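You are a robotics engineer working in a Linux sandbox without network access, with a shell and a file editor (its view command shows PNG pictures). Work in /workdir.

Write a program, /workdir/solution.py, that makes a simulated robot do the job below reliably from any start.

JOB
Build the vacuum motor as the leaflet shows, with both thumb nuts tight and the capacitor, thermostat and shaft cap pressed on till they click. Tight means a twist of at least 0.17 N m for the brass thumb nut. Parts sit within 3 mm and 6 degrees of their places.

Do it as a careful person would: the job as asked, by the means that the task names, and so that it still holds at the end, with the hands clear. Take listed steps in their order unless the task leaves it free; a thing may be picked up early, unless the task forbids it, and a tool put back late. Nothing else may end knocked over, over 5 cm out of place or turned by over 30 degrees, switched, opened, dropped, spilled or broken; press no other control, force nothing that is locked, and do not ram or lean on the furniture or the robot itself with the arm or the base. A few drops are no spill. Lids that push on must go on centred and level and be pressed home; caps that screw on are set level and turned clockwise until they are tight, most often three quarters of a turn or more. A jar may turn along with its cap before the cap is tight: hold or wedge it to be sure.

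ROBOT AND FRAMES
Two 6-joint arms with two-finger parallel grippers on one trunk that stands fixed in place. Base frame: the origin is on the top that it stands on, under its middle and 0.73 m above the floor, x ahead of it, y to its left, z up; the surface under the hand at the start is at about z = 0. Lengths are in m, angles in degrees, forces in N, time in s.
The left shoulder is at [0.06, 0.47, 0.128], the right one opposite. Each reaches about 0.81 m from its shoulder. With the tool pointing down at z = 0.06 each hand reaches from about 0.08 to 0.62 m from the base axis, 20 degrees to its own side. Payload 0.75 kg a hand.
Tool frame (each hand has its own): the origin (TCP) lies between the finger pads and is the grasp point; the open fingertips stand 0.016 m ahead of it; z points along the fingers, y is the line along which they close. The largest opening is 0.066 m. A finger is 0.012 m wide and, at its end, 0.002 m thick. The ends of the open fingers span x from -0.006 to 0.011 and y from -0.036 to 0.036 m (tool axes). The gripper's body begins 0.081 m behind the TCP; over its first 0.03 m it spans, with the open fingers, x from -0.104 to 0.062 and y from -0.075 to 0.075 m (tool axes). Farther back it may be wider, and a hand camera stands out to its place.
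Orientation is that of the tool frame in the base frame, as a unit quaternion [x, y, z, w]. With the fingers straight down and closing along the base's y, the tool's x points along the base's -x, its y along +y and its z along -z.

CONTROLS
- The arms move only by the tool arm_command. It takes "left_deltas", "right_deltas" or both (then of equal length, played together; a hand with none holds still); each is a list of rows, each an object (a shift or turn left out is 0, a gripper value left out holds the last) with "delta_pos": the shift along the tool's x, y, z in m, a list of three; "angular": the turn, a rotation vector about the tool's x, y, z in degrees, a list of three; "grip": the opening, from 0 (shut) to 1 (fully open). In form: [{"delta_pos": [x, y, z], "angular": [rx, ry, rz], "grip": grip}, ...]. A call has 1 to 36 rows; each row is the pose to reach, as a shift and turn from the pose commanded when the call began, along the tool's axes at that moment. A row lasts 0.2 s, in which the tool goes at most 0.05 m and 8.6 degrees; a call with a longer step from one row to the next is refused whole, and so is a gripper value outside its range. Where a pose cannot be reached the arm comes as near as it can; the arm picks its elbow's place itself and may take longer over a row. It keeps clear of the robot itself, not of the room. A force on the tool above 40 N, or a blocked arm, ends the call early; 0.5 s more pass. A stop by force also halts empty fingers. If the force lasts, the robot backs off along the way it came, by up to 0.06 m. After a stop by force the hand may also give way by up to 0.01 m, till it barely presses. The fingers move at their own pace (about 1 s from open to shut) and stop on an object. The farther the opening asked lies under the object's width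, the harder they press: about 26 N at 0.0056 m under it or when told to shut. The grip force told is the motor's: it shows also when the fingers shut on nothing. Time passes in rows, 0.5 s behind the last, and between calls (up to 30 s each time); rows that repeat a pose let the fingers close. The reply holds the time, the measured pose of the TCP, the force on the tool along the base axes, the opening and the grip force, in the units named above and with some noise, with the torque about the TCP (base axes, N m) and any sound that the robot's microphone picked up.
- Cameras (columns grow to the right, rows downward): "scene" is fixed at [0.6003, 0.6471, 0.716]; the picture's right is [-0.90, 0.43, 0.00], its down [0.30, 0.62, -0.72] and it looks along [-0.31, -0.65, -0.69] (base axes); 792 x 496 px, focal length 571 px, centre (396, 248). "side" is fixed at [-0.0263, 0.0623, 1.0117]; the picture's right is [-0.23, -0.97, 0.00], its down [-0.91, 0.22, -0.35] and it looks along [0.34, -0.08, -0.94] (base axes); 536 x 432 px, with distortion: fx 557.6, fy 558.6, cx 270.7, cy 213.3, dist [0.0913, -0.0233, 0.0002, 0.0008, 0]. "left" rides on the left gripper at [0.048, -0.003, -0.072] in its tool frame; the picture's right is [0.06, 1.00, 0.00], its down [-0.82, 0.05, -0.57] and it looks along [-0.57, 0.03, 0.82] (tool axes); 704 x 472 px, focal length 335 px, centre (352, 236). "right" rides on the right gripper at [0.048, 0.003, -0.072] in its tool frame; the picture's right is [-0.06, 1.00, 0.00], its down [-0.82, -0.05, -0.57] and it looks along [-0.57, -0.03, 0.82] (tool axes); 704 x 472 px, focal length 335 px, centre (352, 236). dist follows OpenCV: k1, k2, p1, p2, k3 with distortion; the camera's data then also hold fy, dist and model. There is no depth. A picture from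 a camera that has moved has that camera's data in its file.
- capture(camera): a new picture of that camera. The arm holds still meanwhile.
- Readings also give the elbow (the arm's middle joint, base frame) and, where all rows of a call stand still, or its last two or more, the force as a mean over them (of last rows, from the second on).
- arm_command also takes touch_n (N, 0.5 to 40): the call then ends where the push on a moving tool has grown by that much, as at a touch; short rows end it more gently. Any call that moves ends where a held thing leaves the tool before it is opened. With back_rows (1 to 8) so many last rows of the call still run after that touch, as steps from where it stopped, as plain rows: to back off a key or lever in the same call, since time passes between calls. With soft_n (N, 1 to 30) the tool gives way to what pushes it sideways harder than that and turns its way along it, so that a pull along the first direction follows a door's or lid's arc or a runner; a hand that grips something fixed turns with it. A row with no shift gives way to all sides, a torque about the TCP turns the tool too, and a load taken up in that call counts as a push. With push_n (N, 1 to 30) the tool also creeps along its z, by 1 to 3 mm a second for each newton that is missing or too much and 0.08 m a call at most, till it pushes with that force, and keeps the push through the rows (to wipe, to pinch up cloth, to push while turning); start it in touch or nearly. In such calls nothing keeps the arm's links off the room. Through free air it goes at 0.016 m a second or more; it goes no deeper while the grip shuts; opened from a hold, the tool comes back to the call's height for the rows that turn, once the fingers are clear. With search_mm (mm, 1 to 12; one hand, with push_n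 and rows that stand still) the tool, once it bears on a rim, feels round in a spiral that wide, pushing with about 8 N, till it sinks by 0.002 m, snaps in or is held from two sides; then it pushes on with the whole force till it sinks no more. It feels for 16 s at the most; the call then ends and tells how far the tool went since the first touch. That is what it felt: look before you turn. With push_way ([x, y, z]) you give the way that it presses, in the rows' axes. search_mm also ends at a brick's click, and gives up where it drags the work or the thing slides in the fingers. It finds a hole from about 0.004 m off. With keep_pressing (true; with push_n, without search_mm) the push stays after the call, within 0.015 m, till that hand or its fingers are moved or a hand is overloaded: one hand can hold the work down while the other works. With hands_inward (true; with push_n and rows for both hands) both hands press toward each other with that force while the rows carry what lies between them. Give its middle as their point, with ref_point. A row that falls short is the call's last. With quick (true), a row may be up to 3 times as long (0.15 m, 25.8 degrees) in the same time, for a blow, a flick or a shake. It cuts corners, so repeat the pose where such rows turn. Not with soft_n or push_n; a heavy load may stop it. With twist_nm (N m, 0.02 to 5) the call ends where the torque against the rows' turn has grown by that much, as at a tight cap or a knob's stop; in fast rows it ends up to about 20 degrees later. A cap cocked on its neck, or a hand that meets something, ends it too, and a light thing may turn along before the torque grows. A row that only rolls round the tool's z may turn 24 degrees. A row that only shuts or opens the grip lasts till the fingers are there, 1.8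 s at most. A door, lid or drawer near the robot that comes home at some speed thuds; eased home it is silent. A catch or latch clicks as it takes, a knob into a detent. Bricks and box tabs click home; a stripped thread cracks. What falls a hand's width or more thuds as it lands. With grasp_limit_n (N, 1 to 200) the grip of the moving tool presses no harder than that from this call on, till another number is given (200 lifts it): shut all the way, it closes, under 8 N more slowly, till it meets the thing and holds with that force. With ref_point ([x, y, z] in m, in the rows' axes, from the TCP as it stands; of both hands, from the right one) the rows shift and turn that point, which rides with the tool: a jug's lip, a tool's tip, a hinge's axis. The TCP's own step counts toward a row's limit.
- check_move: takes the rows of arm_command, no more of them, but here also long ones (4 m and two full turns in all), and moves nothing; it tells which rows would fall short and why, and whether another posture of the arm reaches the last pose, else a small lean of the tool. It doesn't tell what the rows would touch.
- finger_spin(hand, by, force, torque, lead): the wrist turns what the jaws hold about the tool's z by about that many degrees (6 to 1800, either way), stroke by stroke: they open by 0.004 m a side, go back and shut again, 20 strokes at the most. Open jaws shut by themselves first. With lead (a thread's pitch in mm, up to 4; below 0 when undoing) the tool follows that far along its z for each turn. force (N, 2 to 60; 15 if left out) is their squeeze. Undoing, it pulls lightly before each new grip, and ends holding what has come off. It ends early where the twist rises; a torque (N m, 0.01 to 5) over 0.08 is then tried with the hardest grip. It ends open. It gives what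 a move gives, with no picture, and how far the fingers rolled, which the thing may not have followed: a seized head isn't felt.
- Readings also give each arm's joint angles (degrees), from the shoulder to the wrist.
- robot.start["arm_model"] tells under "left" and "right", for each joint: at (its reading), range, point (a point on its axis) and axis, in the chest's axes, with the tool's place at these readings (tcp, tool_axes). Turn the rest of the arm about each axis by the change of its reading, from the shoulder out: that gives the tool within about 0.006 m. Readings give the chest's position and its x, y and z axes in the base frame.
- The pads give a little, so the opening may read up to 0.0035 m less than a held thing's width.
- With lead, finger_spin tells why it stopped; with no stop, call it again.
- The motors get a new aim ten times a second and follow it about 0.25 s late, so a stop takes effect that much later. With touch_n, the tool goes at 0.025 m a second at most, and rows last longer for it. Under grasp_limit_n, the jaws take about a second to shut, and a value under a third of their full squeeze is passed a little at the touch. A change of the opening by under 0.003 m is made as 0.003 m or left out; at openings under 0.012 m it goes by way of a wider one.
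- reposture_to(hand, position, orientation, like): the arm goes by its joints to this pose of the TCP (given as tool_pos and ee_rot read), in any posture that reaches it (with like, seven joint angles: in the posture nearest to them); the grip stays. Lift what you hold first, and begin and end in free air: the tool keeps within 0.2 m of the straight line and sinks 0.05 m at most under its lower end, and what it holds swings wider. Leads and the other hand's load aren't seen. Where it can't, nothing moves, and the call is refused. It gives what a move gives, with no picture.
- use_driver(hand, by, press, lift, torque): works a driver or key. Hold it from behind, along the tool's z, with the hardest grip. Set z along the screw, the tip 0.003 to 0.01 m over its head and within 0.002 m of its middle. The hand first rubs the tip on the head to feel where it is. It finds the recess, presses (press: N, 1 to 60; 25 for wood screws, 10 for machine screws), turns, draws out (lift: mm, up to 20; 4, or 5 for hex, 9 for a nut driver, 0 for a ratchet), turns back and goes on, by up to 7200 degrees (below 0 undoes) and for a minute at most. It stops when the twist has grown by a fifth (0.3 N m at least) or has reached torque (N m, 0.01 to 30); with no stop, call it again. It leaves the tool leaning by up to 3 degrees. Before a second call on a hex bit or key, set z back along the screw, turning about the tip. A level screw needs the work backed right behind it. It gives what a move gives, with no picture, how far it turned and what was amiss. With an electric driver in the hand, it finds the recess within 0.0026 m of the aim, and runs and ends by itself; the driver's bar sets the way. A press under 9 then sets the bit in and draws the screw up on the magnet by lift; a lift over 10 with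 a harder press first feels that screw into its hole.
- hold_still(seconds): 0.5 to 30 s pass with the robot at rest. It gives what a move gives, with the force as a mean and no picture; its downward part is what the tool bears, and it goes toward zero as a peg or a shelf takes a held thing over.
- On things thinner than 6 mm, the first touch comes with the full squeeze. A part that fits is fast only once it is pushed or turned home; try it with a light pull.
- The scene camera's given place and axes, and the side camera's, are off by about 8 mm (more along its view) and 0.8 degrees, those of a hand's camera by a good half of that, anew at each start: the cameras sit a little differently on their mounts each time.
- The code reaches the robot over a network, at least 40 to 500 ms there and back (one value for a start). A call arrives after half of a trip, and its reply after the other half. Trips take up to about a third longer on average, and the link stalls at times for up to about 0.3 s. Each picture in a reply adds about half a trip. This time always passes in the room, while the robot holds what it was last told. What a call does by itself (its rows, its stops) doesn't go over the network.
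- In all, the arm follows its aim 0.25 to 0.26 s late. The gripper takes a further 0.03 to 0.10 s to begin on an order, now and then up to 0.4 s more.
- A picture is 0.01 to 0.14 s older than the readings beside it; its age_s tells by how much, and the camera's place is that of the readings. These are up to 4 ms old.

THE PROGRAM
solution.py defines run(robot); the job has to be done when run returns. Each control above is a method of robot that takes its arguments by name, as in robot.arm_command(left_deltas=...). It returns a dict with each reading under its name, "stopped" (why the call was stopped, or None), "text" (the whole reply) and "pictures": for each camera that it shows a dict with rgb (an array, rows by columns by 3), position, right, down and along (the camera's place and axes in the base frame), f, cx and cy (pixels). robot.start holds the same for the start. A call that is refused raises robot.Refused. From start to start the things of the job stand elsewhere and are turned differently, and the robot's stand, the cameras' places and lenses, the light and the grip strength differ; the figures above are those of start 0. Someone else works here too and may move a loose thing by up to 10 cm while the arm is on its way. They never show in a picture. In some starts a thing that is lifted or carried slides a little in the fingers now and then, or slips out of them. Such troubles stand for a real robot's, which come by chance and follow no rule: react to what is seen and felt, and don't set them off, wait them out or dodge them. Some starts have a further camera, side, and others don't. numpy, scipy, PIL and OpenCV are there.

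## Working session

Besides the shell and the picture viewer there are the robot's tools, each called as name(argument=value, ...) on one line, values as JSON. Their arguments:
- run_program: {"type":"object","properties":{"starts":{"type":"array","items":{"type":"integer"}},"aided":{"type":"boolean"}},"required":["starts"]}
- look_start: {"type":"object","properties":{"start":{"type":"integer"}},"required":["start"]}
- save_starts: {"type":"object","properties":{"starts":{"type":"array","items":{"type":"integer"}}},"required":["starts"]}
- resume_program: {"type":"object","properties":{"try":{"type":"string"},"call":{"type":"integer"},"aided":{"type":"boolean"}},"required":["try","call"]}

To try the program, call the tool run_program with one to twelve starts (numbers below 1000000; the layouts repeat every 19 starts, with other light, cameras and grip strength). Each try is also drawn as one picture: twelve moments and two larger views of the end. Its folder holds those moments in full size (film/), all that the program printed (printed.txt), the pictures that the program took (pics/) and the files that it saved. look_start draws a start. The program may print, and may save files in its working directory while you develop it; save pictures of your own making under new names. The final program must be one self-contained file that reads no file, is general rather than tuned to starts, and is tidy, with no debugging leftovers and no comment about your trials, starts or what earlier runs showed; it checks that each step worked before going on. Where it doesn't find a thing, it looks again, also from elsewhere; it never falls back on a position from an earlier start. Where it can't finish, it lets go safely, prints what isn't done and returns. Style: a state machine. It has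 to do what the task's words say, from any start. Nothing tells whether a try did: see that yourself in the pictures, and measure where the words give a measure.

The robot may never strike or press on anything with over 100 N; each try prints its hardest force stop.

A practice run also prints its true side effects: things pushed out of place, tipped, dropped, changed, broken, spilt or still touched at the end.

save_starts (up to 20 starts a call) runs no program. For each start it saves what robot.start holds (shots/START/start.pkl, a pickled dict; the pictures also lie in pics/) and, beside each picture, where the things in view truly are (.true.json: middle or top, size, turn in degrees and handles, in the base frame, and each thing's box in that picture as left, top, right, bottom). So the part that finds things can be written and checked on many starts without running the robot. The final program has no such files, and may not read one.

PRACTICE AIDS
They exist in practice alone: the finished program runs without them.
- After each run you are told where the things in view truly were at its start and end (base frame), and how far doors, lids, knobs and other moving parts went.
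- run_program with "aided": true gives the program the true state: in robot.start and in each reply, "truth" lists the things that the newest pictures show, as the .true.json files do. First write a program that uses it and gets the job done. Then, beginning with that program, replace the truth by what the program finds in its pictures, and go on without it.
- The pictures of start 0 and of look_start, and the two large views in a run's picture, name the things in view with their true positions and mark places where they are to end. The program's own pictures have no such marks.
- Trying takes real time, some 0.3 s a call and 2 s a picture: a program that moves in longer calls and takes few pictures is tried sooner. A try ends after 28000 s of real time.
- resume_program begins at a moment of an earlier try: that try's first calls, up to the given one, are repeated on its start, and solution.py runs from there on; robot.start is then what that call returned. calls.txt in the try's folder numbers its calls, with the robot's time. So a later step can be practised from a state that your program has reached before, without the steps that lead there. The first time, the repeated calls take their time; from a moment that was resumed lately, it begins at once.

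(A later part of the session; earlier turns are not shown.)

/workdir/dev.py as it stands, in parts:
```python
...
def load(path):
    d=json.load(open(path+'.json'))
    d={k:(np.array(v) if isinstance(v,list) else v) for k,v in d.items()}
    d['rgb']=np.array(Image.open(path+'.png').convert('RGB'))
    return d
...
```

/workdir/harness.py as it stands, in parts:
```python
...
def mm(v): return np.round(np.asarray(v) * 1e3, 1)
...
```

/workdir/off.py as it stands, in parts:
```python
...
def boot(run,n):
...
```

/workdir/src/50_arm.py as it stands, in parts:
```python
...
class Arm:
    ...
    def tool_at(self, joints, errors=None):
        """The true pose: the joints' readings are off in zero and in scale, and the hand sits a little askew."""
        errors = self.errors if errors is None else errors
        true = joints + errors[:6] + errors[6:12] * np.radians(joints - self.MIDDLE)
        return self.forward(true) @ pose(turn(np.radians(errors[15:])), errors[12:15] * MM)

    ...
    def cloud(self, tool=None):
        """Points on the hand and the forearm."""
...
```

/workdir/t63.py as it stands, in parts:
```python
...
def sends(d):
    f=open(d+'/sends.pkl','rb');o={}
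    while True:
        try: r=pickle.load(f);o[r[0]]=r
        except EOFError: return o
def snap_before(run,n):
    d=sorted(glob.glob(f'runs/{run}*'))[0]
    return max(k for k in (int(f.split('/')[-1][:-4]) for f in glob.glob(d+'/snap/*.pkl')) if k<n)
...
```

```bash
cd /workdir && cat src/40_see* && cat src/10_geom* && cat sm.sh lg.sh t62.py t63.py off.py
```

```text
# ---------------------------------------------------------------- pictures

class Picture:
    """A hand camera's picture. Poses that its methods take and give are in the camera's frame."""

    def __init__(self, data, arm=None):
        self.data, self.arm, self.joints, self.width, self.known = data, arm, None, None, (None, None)
        self.rgb = np.asarray(data["rgb"])[..., :3]
        self.focal, self.middle = data["f"], np.array([data["cx"], data["cy"]]) - 0.5
        axes = Rotation.from_matrix(np.c_[data["right"], data["down"], data["along"]]).as_matrix()
        self.read = pose(axes, data["position"])
        self.free = np.ones(self.rgb.shape[:2], np.uint8)

    @property
    @functools.lru_cache(maxsize=4)
    def tone(self):
        return cv2.log(cv2.GaussianBlur(self.rgb.astype(np.float32), (0, 0), 0.7) + 25)

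    @property
    @functools.lru_cache(maxsize=4)
    def slopes(self):
        across = cv2.Sobel(self.tone, -1, 1, 0, scale=1 / 8)
        down = cv2.Sobel(self.tone, -1, 0, 1, scale=1 / 8)
        return cv2.merge([cv2.transform(a * b, np.full((1, 3), 1 / 3)) for a, b in ((across, across), (across, down), (down, down))])

    @property
    def camera(self):
        """Where the camera stood, by all that is known of the arm by now."""
        key = self.arm.errors.tobytes(), self.arm.mount.tobytes()
        if self.known[0] != key:
            self.known = key, self.arm.tool_at(self.joints) @ self.arm.mount
        return self.known[1]

    def project(self, points):
        return points[..., :2] / np.maximum(points[..., 2:], 0.005) * self.focal + self.middle

    def rays(self, pixels):
        flat = (np.asarray(pixels, float) - self.middle) / self.focal
        return np.concatenate([flat, np.ones_like(flat[..., :1])], -1)

    @staticmethod
    def sample(layer, pixels, smooth=cv2.INTER_LINEAR):
        flat = pixels.reshape(-1, 2).astype(np.float32)
        padded = np.vstack([flat, np.zeros((-len(flat) % 512 + 512, 2), np.float32)])
        values = cv2.remap(layer, padded.reshape(-1, 512, 2), None, smooth, borderMode=cv2.BORDER_CONSTANT)
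        return values.reshape(-1, *layer.shape[2:])[:len(flat)].reshape(*pixels.shape[:-1], *layer.shape[2:])

    def in_view(self, pixels):
        size = np.array(self.free.shape[::-1])
        inside = ((pixels > 3) & (pixels < size - 4)).all(-1)
        return inside & (self.sample(self.free, pixels, cv2.INTER_NEAREST) > 0)

    def across(self, points, tangents):
        """Unit normals, in the picture, of edges through the points."""
        along = unit(self.project(points + 0.1 * MM * tangents) - self.project(points))
        return np.stack([-along[..., 1], along[..., 0]], -1)

    def contrast(self, pixels, normals):
        """From 0 to 1: how clear an edge with that normal is at each pixel."""
        xx, xy, yy = np.moveaxis(self.sample(self.slopes, pixels), -1, 0)
        u, v = normals[..., 0], normals[..., 1]
        square = xx * u * u + 2 * xy * u * v + yy * v * v
        return np.maximum(2 * square - xx - yy, 0) / (xx + yy + CLEAR_EDGE ** 2)


CLEAR_EDGE = 0.035


def hidden(points, bodies):
    """Which points (camera frame) lie behind one of the bodies, given as (shape, pose)."""
    covered = np.zeros(len(points), bool)
    for shape, frame in bodies:
        centre, rays = apply(frame, shape.centre), unit(points)
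        near = ~covered & (np.linalg.norm(np.cross(rays, centre), axis=1) < shape.radius)
        if near.any():
            back = inverse(frame)
            covered[near] = shape.hides(apply(back, points[near]), back[:3, 3])
    return covered


def visible_edges(picture, members, frame, screens=(), limit=700):
    """The edge samples in sight of rigidly joined (shape, place) members, in their common frame."""
    points, tangents = [], []
    for shape, place in members:
        edge, along = shape.outline(inverse(frame @ place)[:3, 3])
        points.append(apply(place, edge)), tangents.append(along @ place[:3, :3].T)
    points, tangents = np.vstack(points), np.vstack(tangents)
    seen = apply(frame, points)
    keep = (seen[:, 2] > 0.02) & (np.linalg.norm(np.cross(tangents @ frame[:3, :3].T, unit(seen)), axis=1) > 0.3)
    keep[keep] = ~hidden(seen[keep], [(shape, frame @ place) for shape, place in members] + list(screens))
    index = np.flatnonzero(keep)
    index = index[np.linspace(0, len(index) - 1, min(limit, len(index))).astype(int)]
    return points[index], tangents[index]


def edge_scores(picture, points, tangents, frames):
    """For each pose, the mean contrast along the edges and the share of them that is in view."""
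    frames = np.asarray(frames)
    seen = points @ frames[:, :3, :3].transpose(0, 2, 1) + frames[:, None, :3, 3]
    pixels = picture.project(seen)
    normals = picture.across(seen, tangents @ frames[:, :3, :3].transpose(0, 2, 1))
    shown = picture.in_view(pixels)
    return (picture.contrast(pixels, normals) * shown).sum(1) / (shown.sum(1) + 10), shown.sum(1) / max(len(points), 1)


def best_slide(picture, points, tangents, frame, reach, step=1.5):
    """The shift in pixels, up to reach, that lays the edges best on those of the picture."""
    seen = apply(frame, points)
    pixels, normals = picture.project(seen), picture.across(seen, tangents @ frame[:3, :3].T)
    line = np.arange(-(reach // step), reach // step + 1) * step
    slides = np.stack(np.meshgrid(line, line), -1).reshape(-1, 2)
    every = max(1, len(pixels) * len(slides) // 400000)
    moved = pixels[::every] + slides[:, None]
    shown = picture.in_view(moved)
    scores = (picture.contrast(moved, normals[::every]) * shown).sum(1) / (shown.sum(1) + 0.15 * shown.shape[1] + 5)
    return slides[np.argmax(scores * (1 - 0.1 * (slides ** 2).sum(1) / reach ** 2))]


def edge_pulls(picture, points, tangents, frame, reach):
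    """For each edge sample: the way in pixels to the nearest clear edge, its weight, and its rate with a nudge."""
    seen = apply(frame, points)
    pixels, normals = picture.project(seen), picture.across(seen, tangents @ frame[:3, :3].T)
    offsets = np.arange(-2 * reach - 2, 2 * reach + 3) / 2
    along = normals[:, ::-1] * [-1, 1]
    lines = pixels[:, None] + offsets[None, :, None] * normals[:, None]
    profile = sum(picture.sample(picture.tone, lines + k * along[:, None]) for k in (-1.2, 0, 1.2)) / 3
    slope = np.sqrt(((profile[:, 2:] - profile[:, :-2]) ** 2).mean(2))
    before, here, after = slope[:, :-2], slope[:, 1:-1], slope[:, 2:]
    offsets = offsets[2:-2]
    clear = here ** 2 / (here ** 2 + CLEAR_EDGE ** 2) * ((here >= before) & (here > after))
    rows, best = np.arange(len(points)), np.argmax(clear * np.exp(-0.7 * (offsets / reach) ** 2), 1)
    fine = 0.25 * (before - after)[rows, best] / np.minimum((before - 2 * here + after)[rows, best], -1e-6)
    pull = offsets[best] + np.clip(fine, -0.5, 0.5)
    weight = clear[rows, best] * picture.in_view(pixels) * picture.in_view(pixels + pull[:, None] * normals)
    depth = seen[:, 2:]
    rate = np.c_[normals, -(normals * seen[:, :2]).sum(1, keepdims=True) / depth] * picture.focal / depth
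    return pull, weight, np.c_[rate, np.cross(seen - frame[:3, 3], rate)]


def certainty(shifts, turns, axes=np.eye(3)):
    """The information matrix of a nudge known to so many millimetres and degrees along the axes."""
    spreads = np.r_[np.broadcast_to(shifts, 3) * MM, np.radians(np.broadcast_to(turns, 3))]
    both = np.kron(np.eye(2), axes)
    return both @ np.diag(spreads ** -2.0) @ both.T


class Fit:
    """A pose found in a picture: score tells how well the edges agree, shown how much of them is in view."""

    def __init__(self, frame, information, score, shown):
        self.frame, self.information, self.score, self.shown = frame, information, score, shown


def settle(picture, points, tangents, frame, expected, prior, reaches):
    for reach in reaches:
        pull, weight, rate = edge_pulls(picture, points, tangents, frame, reach)
        offset, step = gap(frame, expected), np.zeros(6)
        for _ in range(3):
            trust = weight / (1 + ((pull - rate @ step) / (0.35 * reach)) ** 2) ** 2 / max(2.0, len(points) / 120)
            information = rate.T @ (rate * trust[:, None]) + prior
            step = np.linalg.solve(information, rate.T @ (trust * pull) + prior @ offset)
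        frame = nudge(frame, step)
    score, shown = edge_scores(picture, points, tangents, [frame])
    return Fit(frame, information, score[0], shown[0])


def fit(picture, members, expected, prior, screens=(), slide=0, start=None, tries=0, reaches=(4, 3, 2)):
    """Lays the members' edges on those of the picture, held near the expected pose by the prior.

    slide is how many pixels off the start may be; tries is the number of jolts out of a false rest.
    """
    def merit(found):
        offset = gap(found.frame, expected)
        return found.score - 0.002 * offset @ prior @ offset

    frame = expected if start is None else start
    points, tangents = visible_edges(picture, members, frame, screens, 360)
    if len(points) >= 12 and slide:
        spot = picture.project(apply(frame, points).mean(0))
        moved = picture.rays(spot + best_slide(picture, points, tangents, frame, slide))
        frame = pose(swing(picture.rays(spot), moved)) @ frame
        points, tangents = visible_edges(picture, members, frame, screens, 360)
    if len(points) < 12:
        return Fit(frame, prior, 0.0, 0.0)
    best = settle(picture, points, tangents, frame, expected, prior, reaches)
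    chance = np.random.default_rng(0)
    for attempt in range(tries):
        middle = apply(best.frame, np.median(points, 0))
        aside = np.eye(3) - np.outer(unit(middle), unit(middle))
        pinned = np.c_[aside, np.cross(middle - best.frame[:3, 3], aside).T] / (0.7 * MM)
        leeway = np.linalg.inv(prior + pinned.T @ pinned)
        jolt = np.linalg.cholesky(leeway) @ chance.normal(size=6) * (1.0, 0.5, 0.25)[attempt % 3]
        best = max(best, settle(picture, points, tangents, nudge(best.frame, jolt), expected, prior, reaches), key=merit)
    points, tangents = visible_edges(picture, members, best.frame, screens)
    if len(points) < 12:
        return Fit(frame, prior, 0.0, 0.0)
    return settle(picture, points, tangents, best.frame, expected, prior, (2, 1.5))




def fit_and_learn(picture, members, predict, doubt, noise, **options):
    """One step of a Kalman filter: predict gives the members' pose for a change of the unknowns.

    Returns the fit, the change that it speaks for, and the doubt that is left.
    """
    expected = predict(np.zeros(len(doubt)))
    rate = np.array([gap(expected, predict(change)) for change in 1e-4 * np.eye(len(doubt))]).T / 1e-4
    unsure = rate @ doubt @ rate.T + noise(expected)
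    found = fit(picture, members, expected, np.linalg.inv(unsure), **options)
    gain = doubt @ rate.T @ np.linalg.inv(unsure)
    return found, gain @ gap(expected, found.frame), doubt - gain @ (unsure - np.linalg.inv(found.information)) @ gain.T


def variance(shifts, turns, axes=np.eye(3), pivot=np.zeros(3)):
    """The covariance of a nudge whose turns are about a pivot."""
    lever = np.eye(6)
    lever[:3, 3:] = np.cross(-pivot, np.eye(3))
    return lever @ np.linalg.inv(certainty(shifts, turns, axes)) @ lever.T
import contextlib
import copy
import functools
import itertools
import math
import re

import cv2
import numpy as np
from scipy import ndimage
from scipy.optimize import linear_sum_assignment
from scipy.spatial import ConvexHull, cKDTree
from scipy.spatial.transform import Rotation

MM = 0.001
X, Y, Z = np.eye(3)


# ---------------------------------------------------------------- poses

def turn(vector):
    """Rotation matrix of a rotation vector in radians."""
    return cv2.Rodrigues(np.asarray(vector, float))[0]


def turn_vector(rotation):
    if rotation.trace() > 2.9999:
        return (rotation - rotation.T)[[2, 0, 1], [1, 2, 0]] / 2
    return cv2.Rodrigues(rotation)[0][:, 0]


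def about(axis, degrees):
    """The rotation about a unit axis by one angle or by each of many."""
    x, y, z = axis
    cross, angle = np.array([[0, -z, y], [z, 0, -x], [-y, x, 0]]), np.radians(degrees)[..., None, None]
    return np.eye(3) + np.sin(angle) * cross + (1 - np.cos(angle)) * (cross @ cross)


def pose(rotation=np.eye(3), position=(0, 0, 0)):
    result = np.zeros(np.shape(rotation)[:-2] + (4, 4))
    result[..., :3, :3], result[..., :3, 3], result[..., 3, 3] = rotation, position, 1
    return result


def shift(x=0.0, y=0.0, z=0.0):
    return pose(position=(x, y, z))


def inverse(frame):
    return np.linalg.inv(frame)


def apply(frame, points):
    return np.asarray(points) @ frame[:3, :3].T + frame[:3, 3]


def unit(vector):
    return vector / (np.linalg.norm(vector, axis=-1, keepdims=True) + 1e-12)


def angle_between(a, b):
    return math.degrees(math.acos(np.clip(unit(a) @ unit(b), -1, 1)))


def swing(a, b):
    """The shortest rotation that takes direction a to direction b."""
    axis = np.cross(a, b)
    if np.linalg.norm(axis) < 1e-9:
        axis = np.cross(a, X if abs(unit(a)[0]) < 0.9 else Y)
    return about(unit(axis), angle_between(a, b))


def nudge(frame, step):
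    """The frame shifted by step[:3] and turned about its own origin by step[3:]."""
    return pose(turn(step[3:]) @ frame[:3, :3], frame[:3, 3] + step[:3])


def gap(start, goal):
    """The step that nudges start onto goal."""
    return np.r_[goal[:3, 3] - start[:3, 3], turn_vector(goal[:3, :3] @ start[:3, :3].T)]


def wrap(degrees, period=360):
    return (degrees + period / 2) % period - period / 2


def heading(vector):
    return math.degrees(math.atan2(vector[1], vector[0]))


#!/bin/bash
# sm.sh rundir: one line a step: moves, pecks, times
python3 - "$@" <<'P'
import sys,re,glob
for r in sys.argv[1:]:
  for d in sorted(glob.glob(f'/workdir/runs/{r}*')):
    print('==',d.split('/')[-1]);cur=[];t0=0;n0=0;pecks=0
    for l in open(d+'/log.txt'):
        w=l.split()
        if len(w)<3 or not w[0].isdigit(): print(l.rstrip()[:150]);continue
        n,t=int(w[0]),int(w[1][:-1])
        if w[2]=='move': cur.append(f"{w[3][0]}{w[5]}"+('*' if 'goal' in l else ''))
        elif w[2]=='seen' and ' n0 ' not in l: cur.append('v')
        elif w[2]=='INSERT': cur.append('I');
        elif w[2]=='LOWER': cur.append('L')
        elif w[2]=='WATCH': cur.append('w')
        elif w[2]=='shove': cur.append('s')
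        elif w[2]=='press': cur.append('p'+w[3])
        elif w[2]=='CENTRE': cur.append('C')
        elif w[2]=='CHECK' and 'SLID' in l: cur.append('slid')
        elif w[2]=='SHOWS': cur.append('+' if 'True' in l else '-')
        elif w[2]=='TROUBLE': cur.append(f"[{n}!{' '.join(w[3:])[-26:]}]")
        elif w[2]=='!' and 'snap' not in l: cur.append(f"[{n} {' '.join(w[4:])[:60]}]")
        elif w[2] in('TICK_OFF','REPORT'):
            s=' '.join(cur).replace('I w w','I');s=re.sub(r'(?<=[swL]) (?=[swL]\b)','',s)
            print(f"{n0}-{n} {t-t0}s {' '.join(w[3:-3])[:9]}: {s}");cur=[];t0=t;n0=n
    if cur: print(n0,'-',n,' '.join(cur))
P
#!/bin/bash
# lg.sh run [from] [to] [pattern to exclude]: compact log; glides only while near the motor
grep -v "${4:- fit }" $(ls -d /workdir/runs/$1*|head -1)/log.txt | awk -v a=${2:-0} -v b=${3:-99999} '($1+0>=a && $1+0<=b) || $1+0==0' | grep -v 'glide . miss[^o]*$\|PLAN\|APPROACH\|GRASP\|CHOOSE\|SCREW\|TICK\|INSPECT\|LOWER\|RELEASE' | sed 's/  */ /g;s/\[ /[/g;s/ \]/]/g;s/glide . miss.* off /off /;s/ play \[0. 0. 0.\] \[0. 0. 0.\]//;s/ M\[[^]]*\]//' | cut -c1-${W:-170}
import pickle,sys,numpy as np,glob,re
for d in sorted(glob.glob(f'runs/{sys.argv[1]}*')):
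    if not glob.glob(d+'/sends.pkl'): continue
    st={}
    for l in open(d+'/log.txt'):
        m=re.match(r'(\d+) \d+s ([A-Z_]+) ',l)
        if m: st[int(m[1])]=m[2]
    ks=sorted(st);f=open(d+'/sends.pkl','rb');seq=[];last=-9
    print('==',d[5:]);line='';k=0
    while True:
        try: n,name,q0,a0,aims,q,lag,F,M,t,out=pickle.load(f)
        except EOFError: break
        s=st[max(k for k in ks if k<n)]
        if s in('SCREW',) :
            step=aims[-1][5]-a0[5]
            if step<0:
                if line: line+=' <'
                continue
            tw=M[2]
            if tw>.09 or line:
                if not line: line=f'{n}:'
                line+=f' +{step:.0f}:{tw*100:.0f}/{aims[-1][5]-q[5]:.1f}'
        elif s in('RELEASE','RECOVER') and line:
            k+=1
            if k<=int(sys.argv[2]): print(line[-330:],s[:3])
            line=''
from off import *
import pickle
def sends(d):
    f=open(d+'/sends.pkl','rb');o={}
    while True:
        try: r=pickle.load(f);o[r[0]]=r
        except EOFError: return o
def snap_before(run,n):
    d=sorted(glob.glob(f'runs/{run}*'))[0]
    return max(k for k in (int(f.split('/')[-1][:-4]) for f in glob.glob(d+'/snap/*.pkl')) if k<n)
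if __name__=='__main__':
  for run,n in (('042_start22',634),('042_start23',473),('042_start20',152),('042_start32',200)):
    m,job,d=boot(run,snap_before(run,n));S=sends(d)
    a=job.move.arm;q=S[n][5] if n in S else a.joints_for(m.shift(z=job.move.source.rise)@job.move.start@job.move.grasp.frame)
    t=a.tool_at(q);elbow=a.shoulder+a.lengths[0]*(m.about(m.Z,q[0])@m.about(m.Y,q[1]+a.bend))[:,2];wrist=t[:3,3]-a.lengths[2]*t[:3,2]
    print(run,n,a.name,'q',q,'tool',m.mm(t[:3,3]),'z',t[:3,2],'elbow',m.mm(elbow),'wrist',m.mm(wrist),'housing',m.mm(job.scene.housing[:3,3]),'lean',job.move.grasp.lean,a.lengths)
    motor=np.vstack([m.apply(f,s.cloud) for s,f in job.scene.bodies()])
    for name,(p,r) in dict(fore=(elbow,wrist),hand=(wrist,t[:3,3])).items():
        u=m.unit(r-p);s=np.clip((motor-p)@u,0,np.linalg.norm(r-p));dd=np.linalg.norm(motor-p-s[:,None]*u,axis=1);k=dd.argmin();print('  ',name,m.mm(dd[k]),'at',m.mm(s[k]),m.mm(motor[k]))
    print('   clearance',m.mm(job.scene.clearance(t,.03,job.scene.obstacles([job.thing]))))
"offline: load src+harness, restore a snapshot"
from dev import *
import sys,types
def boot(run,n):
    mod=types.ModuleType('sol');sys.modules['sol']=mod;g=mod.__dict__
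    for f in sorted(glob.glob('/workdir/src/*.py'))+['/workdir/harness.py']: exec(compile(open(f).read(),f,'exec'),g)
    g['LOG']=lambda *a:print(*a)
    g['ROBOT']=types.SimpleNamespace(n=0,t=0)
    d=sorted(glob.glob(f'/workdir/runs/{run}*'))[0]
    job,state=g['unsnap'](f'{d}/snap/{n}.pkl',None);g['JOB']=job
    for a in job.arms: vars(a).setdefault('lag', np.zeros(6)); vars(a).setdefault('burden', 0); vars(a).setdefault('skew', np.zeros(6)); vars(a).setdefault('told', a.forward(a.joints))
    return mod,job,d
def picture(m,job,d,name,width=None):
    f=glob.glob(f'{d}/pics/{name}*.png')[0][:-4];a=job.arms['right' in f.split('/')[-1]]
    p=m.Picture(load(f),a);p.joints=a.backward(p.read@m.inverse(a.nominal_mount));p.width=width or a.width
    return a.mask_fingers(p)
def picfile(d,n):
    "the picture of call n"
    caps=[int(l.split()[0]) for l in open(d+'/calls.txt') if 'capture' in l]
    fs=[f for f in sorted(glob.glob(d+'/pics/*.png'),key=lambda f:int(f.split('/')[-1].split('_')[0])) if not f.split('/')[-1].startswith('000_')]
    return dict(zip(caps[::-1],fs[::-1]))[n][:-4]
def pic(m,job,d,n,width=None):
    f=picfile(d,n);a=job.arms['right' in f.split('/')[-1]]
    p=m.Picture(load(f),a);p.joints=a.backward(p.read@m.inverse(a.nominal_mount));p.width=width or a.width
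    return a.mask_fingers(p)
def all_pics(m,job,d,upto):
    out=[]
    for f in sorted(glob.glob(d+'/pics/*.png')):
        k=int(f.split('/')[-1].split('_')[0])
        if 0<k<=upto:
            a=job.arms['right' in f.split('/')[-1]];p=m.Picture(load(f[:-4]),a);p.joints=a.backward(p.read@m.inverse(a.nominal_mount));p.width=.066;out.append(a.mask_fingers(p))
    return out
```

```bash
cd /workdir && W=200 ./lg.sh 042_start24 690 800 NOTHING | cut -c1-220 | tail -80; nproc; free -g
```

```text
0 0s SURVEY thermostat cpu2 10:29 66MB
700 1184s TROUBLE the nut is not between the fingers
700 1184s RECOVER thumb nut cpu163 10:52 160MB
708 1202s SEARCH thumb nut cpu164 10:53 160MB
770 1279s REVISIT thumb nut cpu185 10:54 224MB
771 1296s CENTRE thumb nut cpu185 10:54 224MB
774 1298s fit l n16 0.64 shown 0.75 d [0.1 0.3 -0.9]
775 1301s off [-6. 1.1 -14.7] [-0.4 5.6 -0.4] F[-1.8, 3.0, -0.6] w28.0 
777 1302s fit l n16 0.61 shown 0.76 d [0.5 0.9 0.2]
783 1314s TROUBLE the nut is not between the fingers
783 1314s RECOVER thumb nut cpu186 10:54 224MB
789 1324s SEARCH thumb nut cpu186 10:54 224MB
2
               total        used        free      shared  buff/cache   available
Mem:               3           0           3           0           0           3
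Swap:              0           0           0
```

```bash
cd /workdir; python3 t62.py 042_ 3 | cut -c1-340
```

```text
== 042_start19
/0.5 +18:4/0.5 +20:4/0.4 +25:7/0.6 < +109:7/0.6 < +21:9/0.4 +20:3/0.4 +21:6/0.5 +21:3/0.4 +21:1/0.3 +5:4/0.2 < +21:6/0.3 +21:7/0.7 +21:4/0.4 +21:3/0.1 +21:3/0.3 +7:12/1.2 < +18:-1/0.6 +19:2/0.8 +21:59/3.4 < < < < < < < < < < < +1:3/0.3 +2:8/0.4 +4:3/0.1 +5:2/0.5 +6:1/0.2 +8:2/0.3 +9:3/0.2 +11:6/0.4 +12:4/0.1 +13:1/0.3 +15:54/3.4 REL
892: +21:12/1.1 +18:5/0.5 +20:22/1.4 +11:10/0.6 +13:17/1.7 +14:5/0.3 REC
976: +17:25/1.5 +9:11/0.8 +10:20/1.4 +12:11/0.7 +13:15/1.2 REC
== 042_start20
== 042_start21
754: +21:11/0.7 +19:25/1.2 +3:15/0.9 < +10:25/0.9 +9:19/0.8 +10:13/0.7 +12:19/0.8 +13:30/1.6 +5:25/1.3 +7:14/0.5 +8:20/1.1 +10:-2/-0.3 +11:7/0.3 REC
844: +12:19/1.2 +13:18/1.3 +14:11/0.7 +16:19/1.0 +13:9/0.7 +15:24/1.4 +10:13/0.6 +11:26/1.0 +8:22/1.1 < +10:7/0.1 +11:27/1.4 +8:21/1.0 +9:9/0.7 +11:25/1.6 +9:23/1.4 +10:19/1.1 +12:10/0.5 +13:-1/0.1 REC
942: +15:15/0.8 +16:16/1.1 +15:18/1.0 +14:14/1.2 +15:20/0.7 +13:23/1.0 +11:13/0.7 +12:21/1.1 +5:27/1.6 < +8:14/0.7 +9:15/0.5 +11:24/0.9 +10:14/0.9 +11:8/0.9 +13:27/1.2 +8:11/0.5 +9:19/1.1 +10:-5/-0.5 +12:16/0.7 REC
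== 042_start22
901: +21:13/0.7 +17:11/1.0 +8:18/1.0 < +14:16/0.9 +15:23/1.2 +11:33/2.0 REL
1088: +21:11/0.8 +19:15/0.8 +16:25/1.6 +9:33/2.2 REL
== 042_start23
737: +21:11/0.6 +19:12/0.9 +18:25/1.6 +9:12/1.0 +10:17/1.2 +4:19/1.5 < +13:7/0.8 +15:30/1.8 +5:29/2.0 REL
863: +21:12/0.9 +18:15/1.0 +16:32/2.1 REL
== 042_start24
695: +21:10/0.8 +20:18/1.3 +14:22/1.9 +11:8/0.5 +13:18/1.2 +14:5/0.5 REC
779: +16:10/0.5 +17:19/1.4 +13:17/1.0 +14:0/0.0 +16:22/1.2 REC
861: +12:16/0.8 +14:22/1.2 +11:18/1.0 +13:11/0.7 +14:4/0.4 REC
== 042_start26
1026: +21:11/0.5 +10:4/0.5 < +20:3/0.4 +21:6/0.4 +21:2/0.2 +21:3/0.1 +21:4/0.4 +11:6/0.1 < +21:2/0.4 +21:0/0.2 +21:6/0.6 +21:5/0.4 +21:6/0.2 +10:2/0.6 < +21:2/0.6 +21:3/0.2 +21:6/0.0 +21:4/0.3 +21:6/0.5 +13:2/0.3 < +21:3/0.6 +21:6/0.8 +21:15/0.9 +16:15/1.1 +16:22/1.3 +11:10/0.6 +12:18/0.9 < +14:4/0.6 +15:3/0.4 +17:13/0.8 REC
1140: +19:24/1.5 +10:5/0.5 +11:21/1.2 +12:5/0.4 +14:17/0.9 +15:-3/-0.0 REC
== 042_start27
911: +7:11/0.4 < +19:3/0.5 +20:2/0.4 +21:2/0.5 +21:4/0.5 +21:5/0.5 +10:6/0.6 < +21:4/0.2 +21:5/0.1 +21:3/0.1 +21:5/-0.0 +21:3/0.3 +7:2/0.3 < +21:5/0.7 +21:4/0.3 +21:2/0.2 +21:4/0.3 +21:3/0.3 +7:5/0.3 < +21:8/0.2 +21:4/0.3 +21:8/0.5 +21:20/1.2 +12:13/1.0 +14:24/1.4 +2:27/1.4 < +8:14/0.8 +10:18/1.4 +11:33/2.3 REL
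1165: +21:10/0.8 +7:9/0.6 < +20:20/1.2 +13:21/1.6 +12:33/2.0 REL
== 042_start29
801: +20:17/1.3 +15:21/1.5 +12:1/0.7 +8:20/1.3 < +12:26/1.7 +9:13/1.2 +10:2/0.4 +11:29/2.2 +6:28/1.9 REL
== 042_start32
6/0.3 +21:6/0.3 +21:4/0.2 +21:6/0.3 +7:5/0.4 < +21:2/0.2 +21:6/0.3 +21:7/0.2 +21:3/0.1 +21:7/0.2 +7:3/0.5 < +21:6/0.4 +21:2/0.2 +21:8/0.4 +21:4/0.3 +21:6/0.4 +13:7/0.4 < +21:5/0.7 +21:17/1.1 +15:18/0.9 +14:6/0.3 +15:23/1.6 +10:19/1.3 +11:9/1.0 +11:7/0.4 < +14:10/0.9 +16:24/1.4 +9:26/1.6 +8:11/1.0 +9:20/1.2 +11:-3/-0.0 +12:11/0.4 REC
924: +14:13/0.7 +15:26/1.3 +8:5/0.4 +10:9/0.9 REC
1006: +11:33/1.8 REL
== 042_start35
0.4 +19:8/0.4 < +21:4/0.2 +21:6/0.6 +21:5/0.3 +21:8/0.5 +1:5/0.6 < +21:5/0.5 +21:0/0.6 +21:2/0.6 +21:1/0.5 < +21:0/0.3 +21:0/0.6 +21:1/0.6 +21:4/0.4 < +21:2/0.4 +21:5/0.7 +21:5/0.5 +19:11/1.0 < +19:7/0.9 +21:26/1.3 +8:23/1.5 +10:24/1.0 +10:2/0.4 +11:17/1.2 +4:26/1.7 < +8:9/0.4 +10:22/1.0 +11:21/1.7 +12:6/1.0 +13:-2/0.4 +15:5/0.6 REC
1032: +16:10/0.9 +18:18/1.5 +14:7/0.6 +15:22/1.7 +11:9/0.8 +11:18/1.2 < +14:14/1.1 +15:24/1.4 +10:8/0.8 +11:-5/0.1 REC
1121: +12:19/1.1 +14:17/0.8 +15:12/1.1 +16:14/1.3 +17:7/0.5 +5:10/1.0 < +20:16/0.8 +15:-9/-0.3 REC
== 042_start36
.2 < +21:4/0.2 +21:-2/0.6 +21:3/0.3 +10:6/0.3 < +21:1/0.5 +21:2/0.5 +21:3/0.5 +10:5/0.5 < +21:2/0.6 +21:6/0.7 +21:9/0.2 +10:7/0.4 < +21:-1/0.3 +21:5/0.4 +21:3/0.5 +10:7/0.4 < +21:2/0.3 +21:3/0.3 +21:2/0.3 +4:9/0.1 < +21:25/1.6 +9:3/0.5 +11:8/0.4 +12:8/0.7 +13:9/0.7 +1:4/0.5 < +16:15/0.9 +16:14/0.8 +17:20/1.6 +13:22/1.5 +5:12/0.8 REC
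1060: +14:23/1.2 +11:9/0.7 +12:8/0.5 +13:23/1.0 +11:14/0.4 +1:13/0.3 < +14:12/0.7 +15:23/1.5 +11:11/0.5 +12:10/0.6 +14:26/1.5 +8:4/0.6 +3:14/0.5 < +11:19/1.2 +12:18/0.9 +13:-8/-0.2 REC
:5/0.3 +17:25/1.5 +9:5/0.7 +11:15/0.7 +12:28/1.6 +3:21/1.0 < +8:14/1.2 +10:10/0.3 +11:26/1.3 +10:10/0.8 +11:12/0.6 +12:22/1.6 +2:17/1.2 < +12:19/0.6 +13:20/1.1 +13:20/1.1 +13:10/0.2 +13:22/1.3 < +11:14/1.0 +12:10/0.8 +14:16/0.9 +15:12/0.5 +12:17/1.3 < +14:17/0.7 +15:11/0.7 +17:19/1.3 +13:20/1.0 +13:7/-0.0 < +15:5/-0.0 +16:12/0.5 REC
```

```bash
cd /workdir && ls runs/042_start24/ && cat runs/042_start24/printed.txt | head -30; f=$(ls shots/*/pics/*scene.true.json | head -1); python3 -c "
import json,sys
d=json.load(open('$f'))
print(type(d)); 
for t in (d if isinstance(d,list) else d.get('things',d)): print(str(t)[:260])"; sed -n 770,785p runs/042_start24/calls.txt | cut -c1-200; grep -l finger_spin runs/*/calls.txt
```

```text
calls.txt
dbg
film
film.png
log.txt
pics
printed.txt
sends.pkl
snap
solution.py
TROUBLE 700 thumb nut screw the nut is not between the fingers
TROUBLE 783 thumb nut screw the nut is not between the fingers
TROUBLE 865 thumb nut screw the nut is not between the fingers
TROUBLE 949 thumb nut screw the nut is not between the fingers
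TROUBLE 1042 thumb nut screw the nut is not between the fingers
TROUBLE 1121 thumb nut screw the nut is not between the fingers
Stopped, since the nut is not between the fingers. Not fitted: thumb nut, thumb nut, bearing, fan, shaft cap.
calls 1127 t 1822.9
<class 'dict'>
{'name': 'motor housing', 'centre': [0.32, -0.01, 0.092], 'size': [0.132, 0.132, 0.159], 'yaw': -90.0, 'tilt': 0, 'foot_top_z': [0.012, 0.171], 'box': [339, 174, 416, 285]}
{'name': 'ball bearing', 'centre': [0.201, 0.069, 0.006], 'size': [0.026, 0.026, 0.012], 'yaw': 59.0, 'tilt': 0, 'foot_top_z': [0.0, 0.012], 'box': [452, 263, 467, 278]}
{'name': 'ball bearing', 'centre': [0.335, -0.269, 0.018], 'size': [0.026, 0.026, 0.012], 'yaw': -4.0, 'tilt': 0, 'foot_top_z': [0.012, 0.024], 'box': [311, 173, 325, 185]}
{'name': 'long steel spacer', 'centre': [0.164, 0.183, 0.016], 'size': [0.016, 0.016, 0.032], 'yaw': -170.0, 'tilt': 0, 'foot_top_z': [0.0, 0.032], 'box': [509, 294, 522, 315]}
{'name': 'short nylon spacer', 'centre': [0.385, -0.265, 0.022], 'size': [0.016, 0.016, 0.019], 'yaw': 82.0, 'tilt': 0, 'foot_top_z': [0.012, 0.031], 'box': [290, 179, 299, 191]}
{'name': 'long steel spacer', 'centre': [0.225, 0.331, 0.028], 'size': [0.016, 0.016, 0.032], 'yaw': 29.0, 'tilt': 0, 'foot_top_z': [0.012, 0.044], 'box': [533, 375, 549, 397]}
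{'name': 'short nylon spacer', 'centre': [0.205, -0.022, 0.008], 'size': [0.016, 0.016, 0.019], 'yaw': 90.0, 'tilt': 90, 'foot_top_z': [-0.002, 0.018], 'box': [426, 233, 439, 243]}
{'name': 'field coil', 'centre': [0.38, 0.355, 0.03], 'size': [0.092, 0.056, 0.036], 'yaw': -152.0, 'tilt': 0, 'foot_top_z': [0.012, 0.048], 'box': [424, 411, 483, 483]}
{'name': 'armature', 'centre': [0.347, 0.14, 0.03], 'size': [0.037, 0.037, 0.16], 'yaw': 137.0, 'tilt': 90, 'foot_top_z': [0.008, 0.052], 'box': [383, 281, 420, 362]}
{'name': 'brush plate', 'centre': [0.46, 0.205, 0.029], 'size': [0.094, 0.104, 0.034], 'yaw': -90.0, 'tilt': 0, 'foot_top_z': [0.012, 0.046], 'box': [312, 349, 387, 412]}
{'name': 'carbon brush', 'centre': [0.367, -0.181, 0.021], 'size': [0.016, 0.036, 0.018], 'yaw': -65.0, 'tilt': 0, 'foot_top_z': [0.012, 0.03], 'box': [310, 199, 327, 216]}
{'name': 'carbon brush', 'centre': [0.482, 0.014, 0.021], 'size': [0.016, 0.036, 0.018], 'yaw': 124.0, 'tilt': 0, 'foot_top_z': [0.012, 0.03], 'box': [283, 285, 302, 307]}
{'name': 'end bracket', 'centre': [0.435, -0.16, 0.019], 'size': [0.098, 0.054, 0.014], 'yaw': -90.0, 'tilt': 0, 'foot_top_z': [0.012, 0.026], 'box': [271, 208, 304, 245]}
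{'name': 'cooling fan', 'centre': [0.368, -0.362, 0.024], 'size': [0.05, 0.05, 0.024], 'yaw': 114.0, 'tilt': 0, 'foot_top_z': [0.012, 0.036], 'box': [276, 150, 300, 168]}
{'name': 'brass thumb nut', 'centre': [0.44, -0.28, 0.023], 'size': [0.022, 0.022, 0.022], 'yaw': -44.0, 'tilt': 0, 'foot_top_z': [0.012, 0.034], 'box': [259, 180, 271, 194]}
{'name': 'brass thumb nut', 'centre': [0.495, -0.297, 0.023], 'size': [0.022, 0.022, 0.022], 'yaw': 94.0, 'tilt': 0, 'foot_top_z': [0.012, 0.034], 'box': [229, 183, 242, 197]}
770 1279.4 s arm_command
771 1296.1 s arm_command
772 1296.9 s arm_command
773 1297.9 s arm_command
774 1297.9 s capture
775 1301.3 s arm_command
776 1302.1 s arm_command
777 1302.2 s capture
778 1304.6 s arm_command
779 1306.4 s arm_command
780 1308.2 s arm_command
781 1310.0 s arm_command
782 1311.8 s arm_command
783 1313.6 s arm_command
784 1314.4 s arm_command
785 1316.2 s arm_command
runs/034_start2/calls.txt
runs/035_start2/calls.txt
```

```bash
cd /workdir && grep -n finger_spin runs/034_start2/log.txt runs/035_start2/log.txt | cut -c1-500 | tail -12; grep -n "finger_spin" -B8 -A8 runs/035_start2/solution.py | cut -c1-200 | head -70
```

```text
runs/034_start2/log.txt:5:637 1404s   ! finger_spin None ['fingers rolled: 60.0', 'strokes: 1']
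runs/034_start2/log.txt:8:639 1412s   ! finger_spin None ['fingers rolled: 60.0', 'strokes: 1']
runs/034_start2/log.txt:11:641 1474s   ! finger_spin the force on the tool changed by as much as was asked; the commanded pose is now the measured one ['stopped: the force on the tool changed by as much as was asked; the commanded pose is now the measured one', 'fingers rolled: 176.0', 'strokes: 3']
runs/034_start2/log.txt:14:643 1481s   ! finger_spin the jaws are shut, and hold nothing ['fingers rolled: 0.0', 'strokes: 0', 'stopped: the jaws are shut, and hold nothing']
runs/034_start2/log.txt:17:645 1485s   ! finger_spin the jaws are shut, and hold nothing ['fingers rolled: 0.0', 'strokes: 0', 'stopped: the jaws are shut, and hold nothing']
runs/034_start2/log.txt:20:647 1489s   ! finger_spin the jaws are shut, and hold nothing ['fingers rolled: 0.0', 'strokes: 0', 'stopped: the jaws are shut, and hold nothing']
runs/035_start2/log.txt:5:637 1446s   ! finger_spin the arm has no room for the strokes ['fingers rolled: 213.0', 'strokes: 6', 'stopped: the arm has no room for the strokes']
2403-    def where(tag):
2404-        G=c.goal;rad=unit((G[:3,3]-a.shoulder)*[1,1,0]);B=np.array([rad,np.cross(Z,rad),Z]);w=a.wrist_at(a.tool)
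2405-        print(tag,ROBOT.n,f't{ROBOT.t:.1f} rtz',mm(B@(apply(w,[0,0,.017])-G[:3,3])),'lean',np.degrees(B@w[:3,2])[:2],f'roll{a.joints[5]:.0f} w{a.width*1e3:.1f} tw{a.twist:.2f}',time.strftime('%M:
2406-    def look():
2407-        g=c.goal[:3,3].copy();c.drift(2);ok=c.watch(a.look());print('  look',ok,mm(c.goal[:3,3]-g))
2408-    job.centre();print(job.sweep);where('centred')
2409-    a.relax();a.send(a.rolled(a.aim,np.mean(job.sweep)-30)*2);where('back');look()
2410-    for by in (600,1200,600,300):
2411:        r=ROBOT.finger_spin(hand=a.name,by=by,force=15,torque=0.28,lead=1.0);a.read(r)
2412-        print([l for l in r['text'].split('\n') if not re.match(r't:|left_|right_|chest ',l)],r['stopped']);where(f'spin{by}');look()
2413-        if r['stopped'] or 'twist' in r['text']: break
2414-        a.jump(pose(a.tool[:3,:3],a.tool[:3,3])) if 0 else None
2415-        a.lose_aim();a.read(ROBOT.arm_command(**{a.name+'_deltas':[{'angular':[0,0,-20*k]} for k in (1,2,3,3)]}));where('back')
2416-    raise KeyboardInterrupt
```

```bash
cd /workdir && grep -h "robot's body\|out of reach" runs/04[0-2]*/log.txt | cut -c1-420; python3 t63.py 2>&1 | tail -9 | cut -c1-330
```

```text
152 302s   ! arm_command None ["left hand out of reach, approached as far as the arm can: row 14 (row 14: the arm would meet the robot's body; short by 0.008 m and 0.0 degrees)"]
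192 383s   ! arm_command None ["left hand out of reach, approached as far as the arm can: row 14 (row 14: the arm would meet the robot's body; short by 0.009 m and 0.0 degrees)"]
232 466s   ! arm_command None ["left hand out of reach, approached as far as the arm can: row 13 (row 13: the arm would meet the robot's body; short by 0.01 m and 0.0 degrees)"]
270 547s   ! arm_command None ["left hand out of reach, approached as far as the arm can: row 14 (row 14: the arm would meet the robot's body; short by 0.009 m and 0.0 degrees)"]
316 639s   ! arm_command None ["left hand out of reach, approached as far as the arm can: row 13 (row 13: the arm would meet the robot's body; short by 0.013 m and 0.0 degrees)"]
200 450s   ! arm_command None ["left hand out of reach, approached as far as the arm can: row 11 (row 11: the arm would meet the robot's body; short by 0.003 m and 0.0 degrees)"]
042_start23 473 right q [ 56.5  47.9  55.8 -30.6  61.3  65.3] tool [472.5  -7.7  44.8] z [ 0.5  0.  -0.9] elbow [ 205.  -251.1  285. ] wrist [369.2 -10.9 215.8] housing [319.3 -72.4  12. ] lean 30 [0.3 0.3 0.2]
   fore 29.2 at 229.2 [322.8 -69.5 204. ]
   hand 65.0 at 71.7 [371.  -59.7 132.2]
   clearance [15.6 13.7]
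Traceback (most recent call last):
  File "/workdir/t63.py", line 14, in <module>
    a=job.move.arm;q=S[n][5] if n in S else a.joints_for(m.shift(z=job.move.source.rise)@job.move.start@job.move.grasp.frame)
      ^^^^^^^^^^^^
AttributeError: 'NoneType' object has no attribute 'arm'
```

```bash
cd /workdir && cat > t64.py <<'E'
from t63 import *
for run,n,row in (('042_start20',152,14),('042_start20',316,13),('042_start32',200,11)):
    m,job,d=boot(run,snap_before(run,n));S=sends(d)
    print(run,n,n in S,[k for k in S if abs(k-n)<3]); 
    print(subprocess.run(f"W=200 ./lg.sh {run} {n-4} {n+1} NOTHING",shell=True,capture_output=True,text=True).stdout[-900:])
    a=job.arms[0]
    k=max(k for k in S if k<n and S[k][1]=='left');print('before',S[k][5])
    k=min(k for k in S if k>n and S[k][1]=='left');q=S[k][2];t=a.tool_at(q);print('after',q,m.mm(t[:3,3]),t[:3,:3].round(2).tolist(),m.mm(a.shoulder))
    pts=a.cloud(t);print([m.mm(p) for p in pts[np.argsort(np.linalg.norm(pts[:,:2],axis=1))[:2]]],[m.mm(p) for p in pts[np.argsort(np.linalg.norm(pts[:,:2]-a.shoulder[:2],axis=1))[:2]]])
E
sed -i '1i import subprocess' t64.py; python3 t64.py
```

```text
042_start20 152 False [151, 153, 154]
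0 0s SURVEY thermostat cpu2 10:28 66MB
148 284s seen capacitor q1.55 lead 0.37 n2 at [169.6 358.3 18.2] moved [0.6 -1.3 0.] 2deg tilt 90 mark 0.06
148 284s move left lean -140 (0, 19, 0, 20) cost 10.7 [208. 120. 18.2]
152 302s ! arm_command None ["left hand out of reach, approached as far as the arm can: row 14 (row 14: the arm would meet the robot's body; short by 0.008 m and 0.0 degrees)"]
152 302s TROUBLE the arm was stopped
152 302s RECOVER capacitor cpu105 10:37 201MB

before [ -5.8 -20.2 124.6 -31.8 112.1 -42.7]
after [ -5.8  -3.5 141.3 -28.4  83.  -25.5] [176.  362.1  80.7] [[-0.53, -0.58, -0.63], [-0.38, 0.82, -0.43], [0.76, 0.01, -0.65]] [ 60. 470. 128.]
[array([181.2, 323. ,  74.5]), array([180. , 324.6,  74.6])] [array([ 78.1, 464.3, 396.8]), array([ 79.6, 476.1, 397.3])]
042_start20 316 False [315, 317, 318]
0 0s SURVEY thermostat cpu2 10:28 66MB
312 627s seen capacitor q1.55 lead 0.35 n2 at [168.9 357.2 18.] moved [0. -2.6 0.1] 2deg tilt 90 mark 0.06
312 627s move left lean 140 (0, 19, 0, 20) cost 13.8 [286. -205.6 18.2]
316 639s ! arm_command None ["left hand out of reach, approached as far as the arm can: row 13 (row 13: the arm would meet the robot's body; short by 0.013 m and 0.0 degrees)"]
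316 639s TROUBLE the arm was stopped
316 639s RECOVER capacitor cpu267 10:47 198MB

before [ -4.4 -20.6 126.9 -32.1 110.6 139.5]
after [ -5.4  -5.6 141.9 -29.7  84.7 154.9] [172.5 359.5  89.1] [[0.53, 0.58, -0.62], [0.37, -0.82, -0.44], [-0.77, 0.01, -0.64]] [ 60. 470. 128.]
[array([180.4, 322.1,  80. ]), array([179.2, 323.8,  79.9])] [array([ 69. , 465.4, 396.7]), array([ 70.5, 477.3, 397.2])]
042_start32 200 False [199, 201, 202]
0 0s SURVEY thermostat cpu2 10:29 66MB
200 450s ! arm_command None ["left hand out of reach, approached as far as the arm can: row 11 (row 11: the arm would meet the robot's body; short by 0.003 m and 0.0 degrees)"]
200 450s TROUBLE the arm was stopped
200 450s RECOVER steel spacer cpu98 10:39 183MB

before [-33.1 -24.4 122.5 -14.9 107.2 140.3]
after [-32.4 -15.  138.7 -14.2  83.5 148.4] [156.2 341.2  95.5] [[0.86, 0.06, -0.5], [0.05, -1.0, -0.04], [-0.5, 0.0, -0.87]] [ 60. 470. 128.]
[array([182.8, 266. , 167.5]), array([184.3, 267.2, 170.1])] [array([ 59.3, 472.6, 373.4]), array([ 63.8, 472.9, 466.4])]
```

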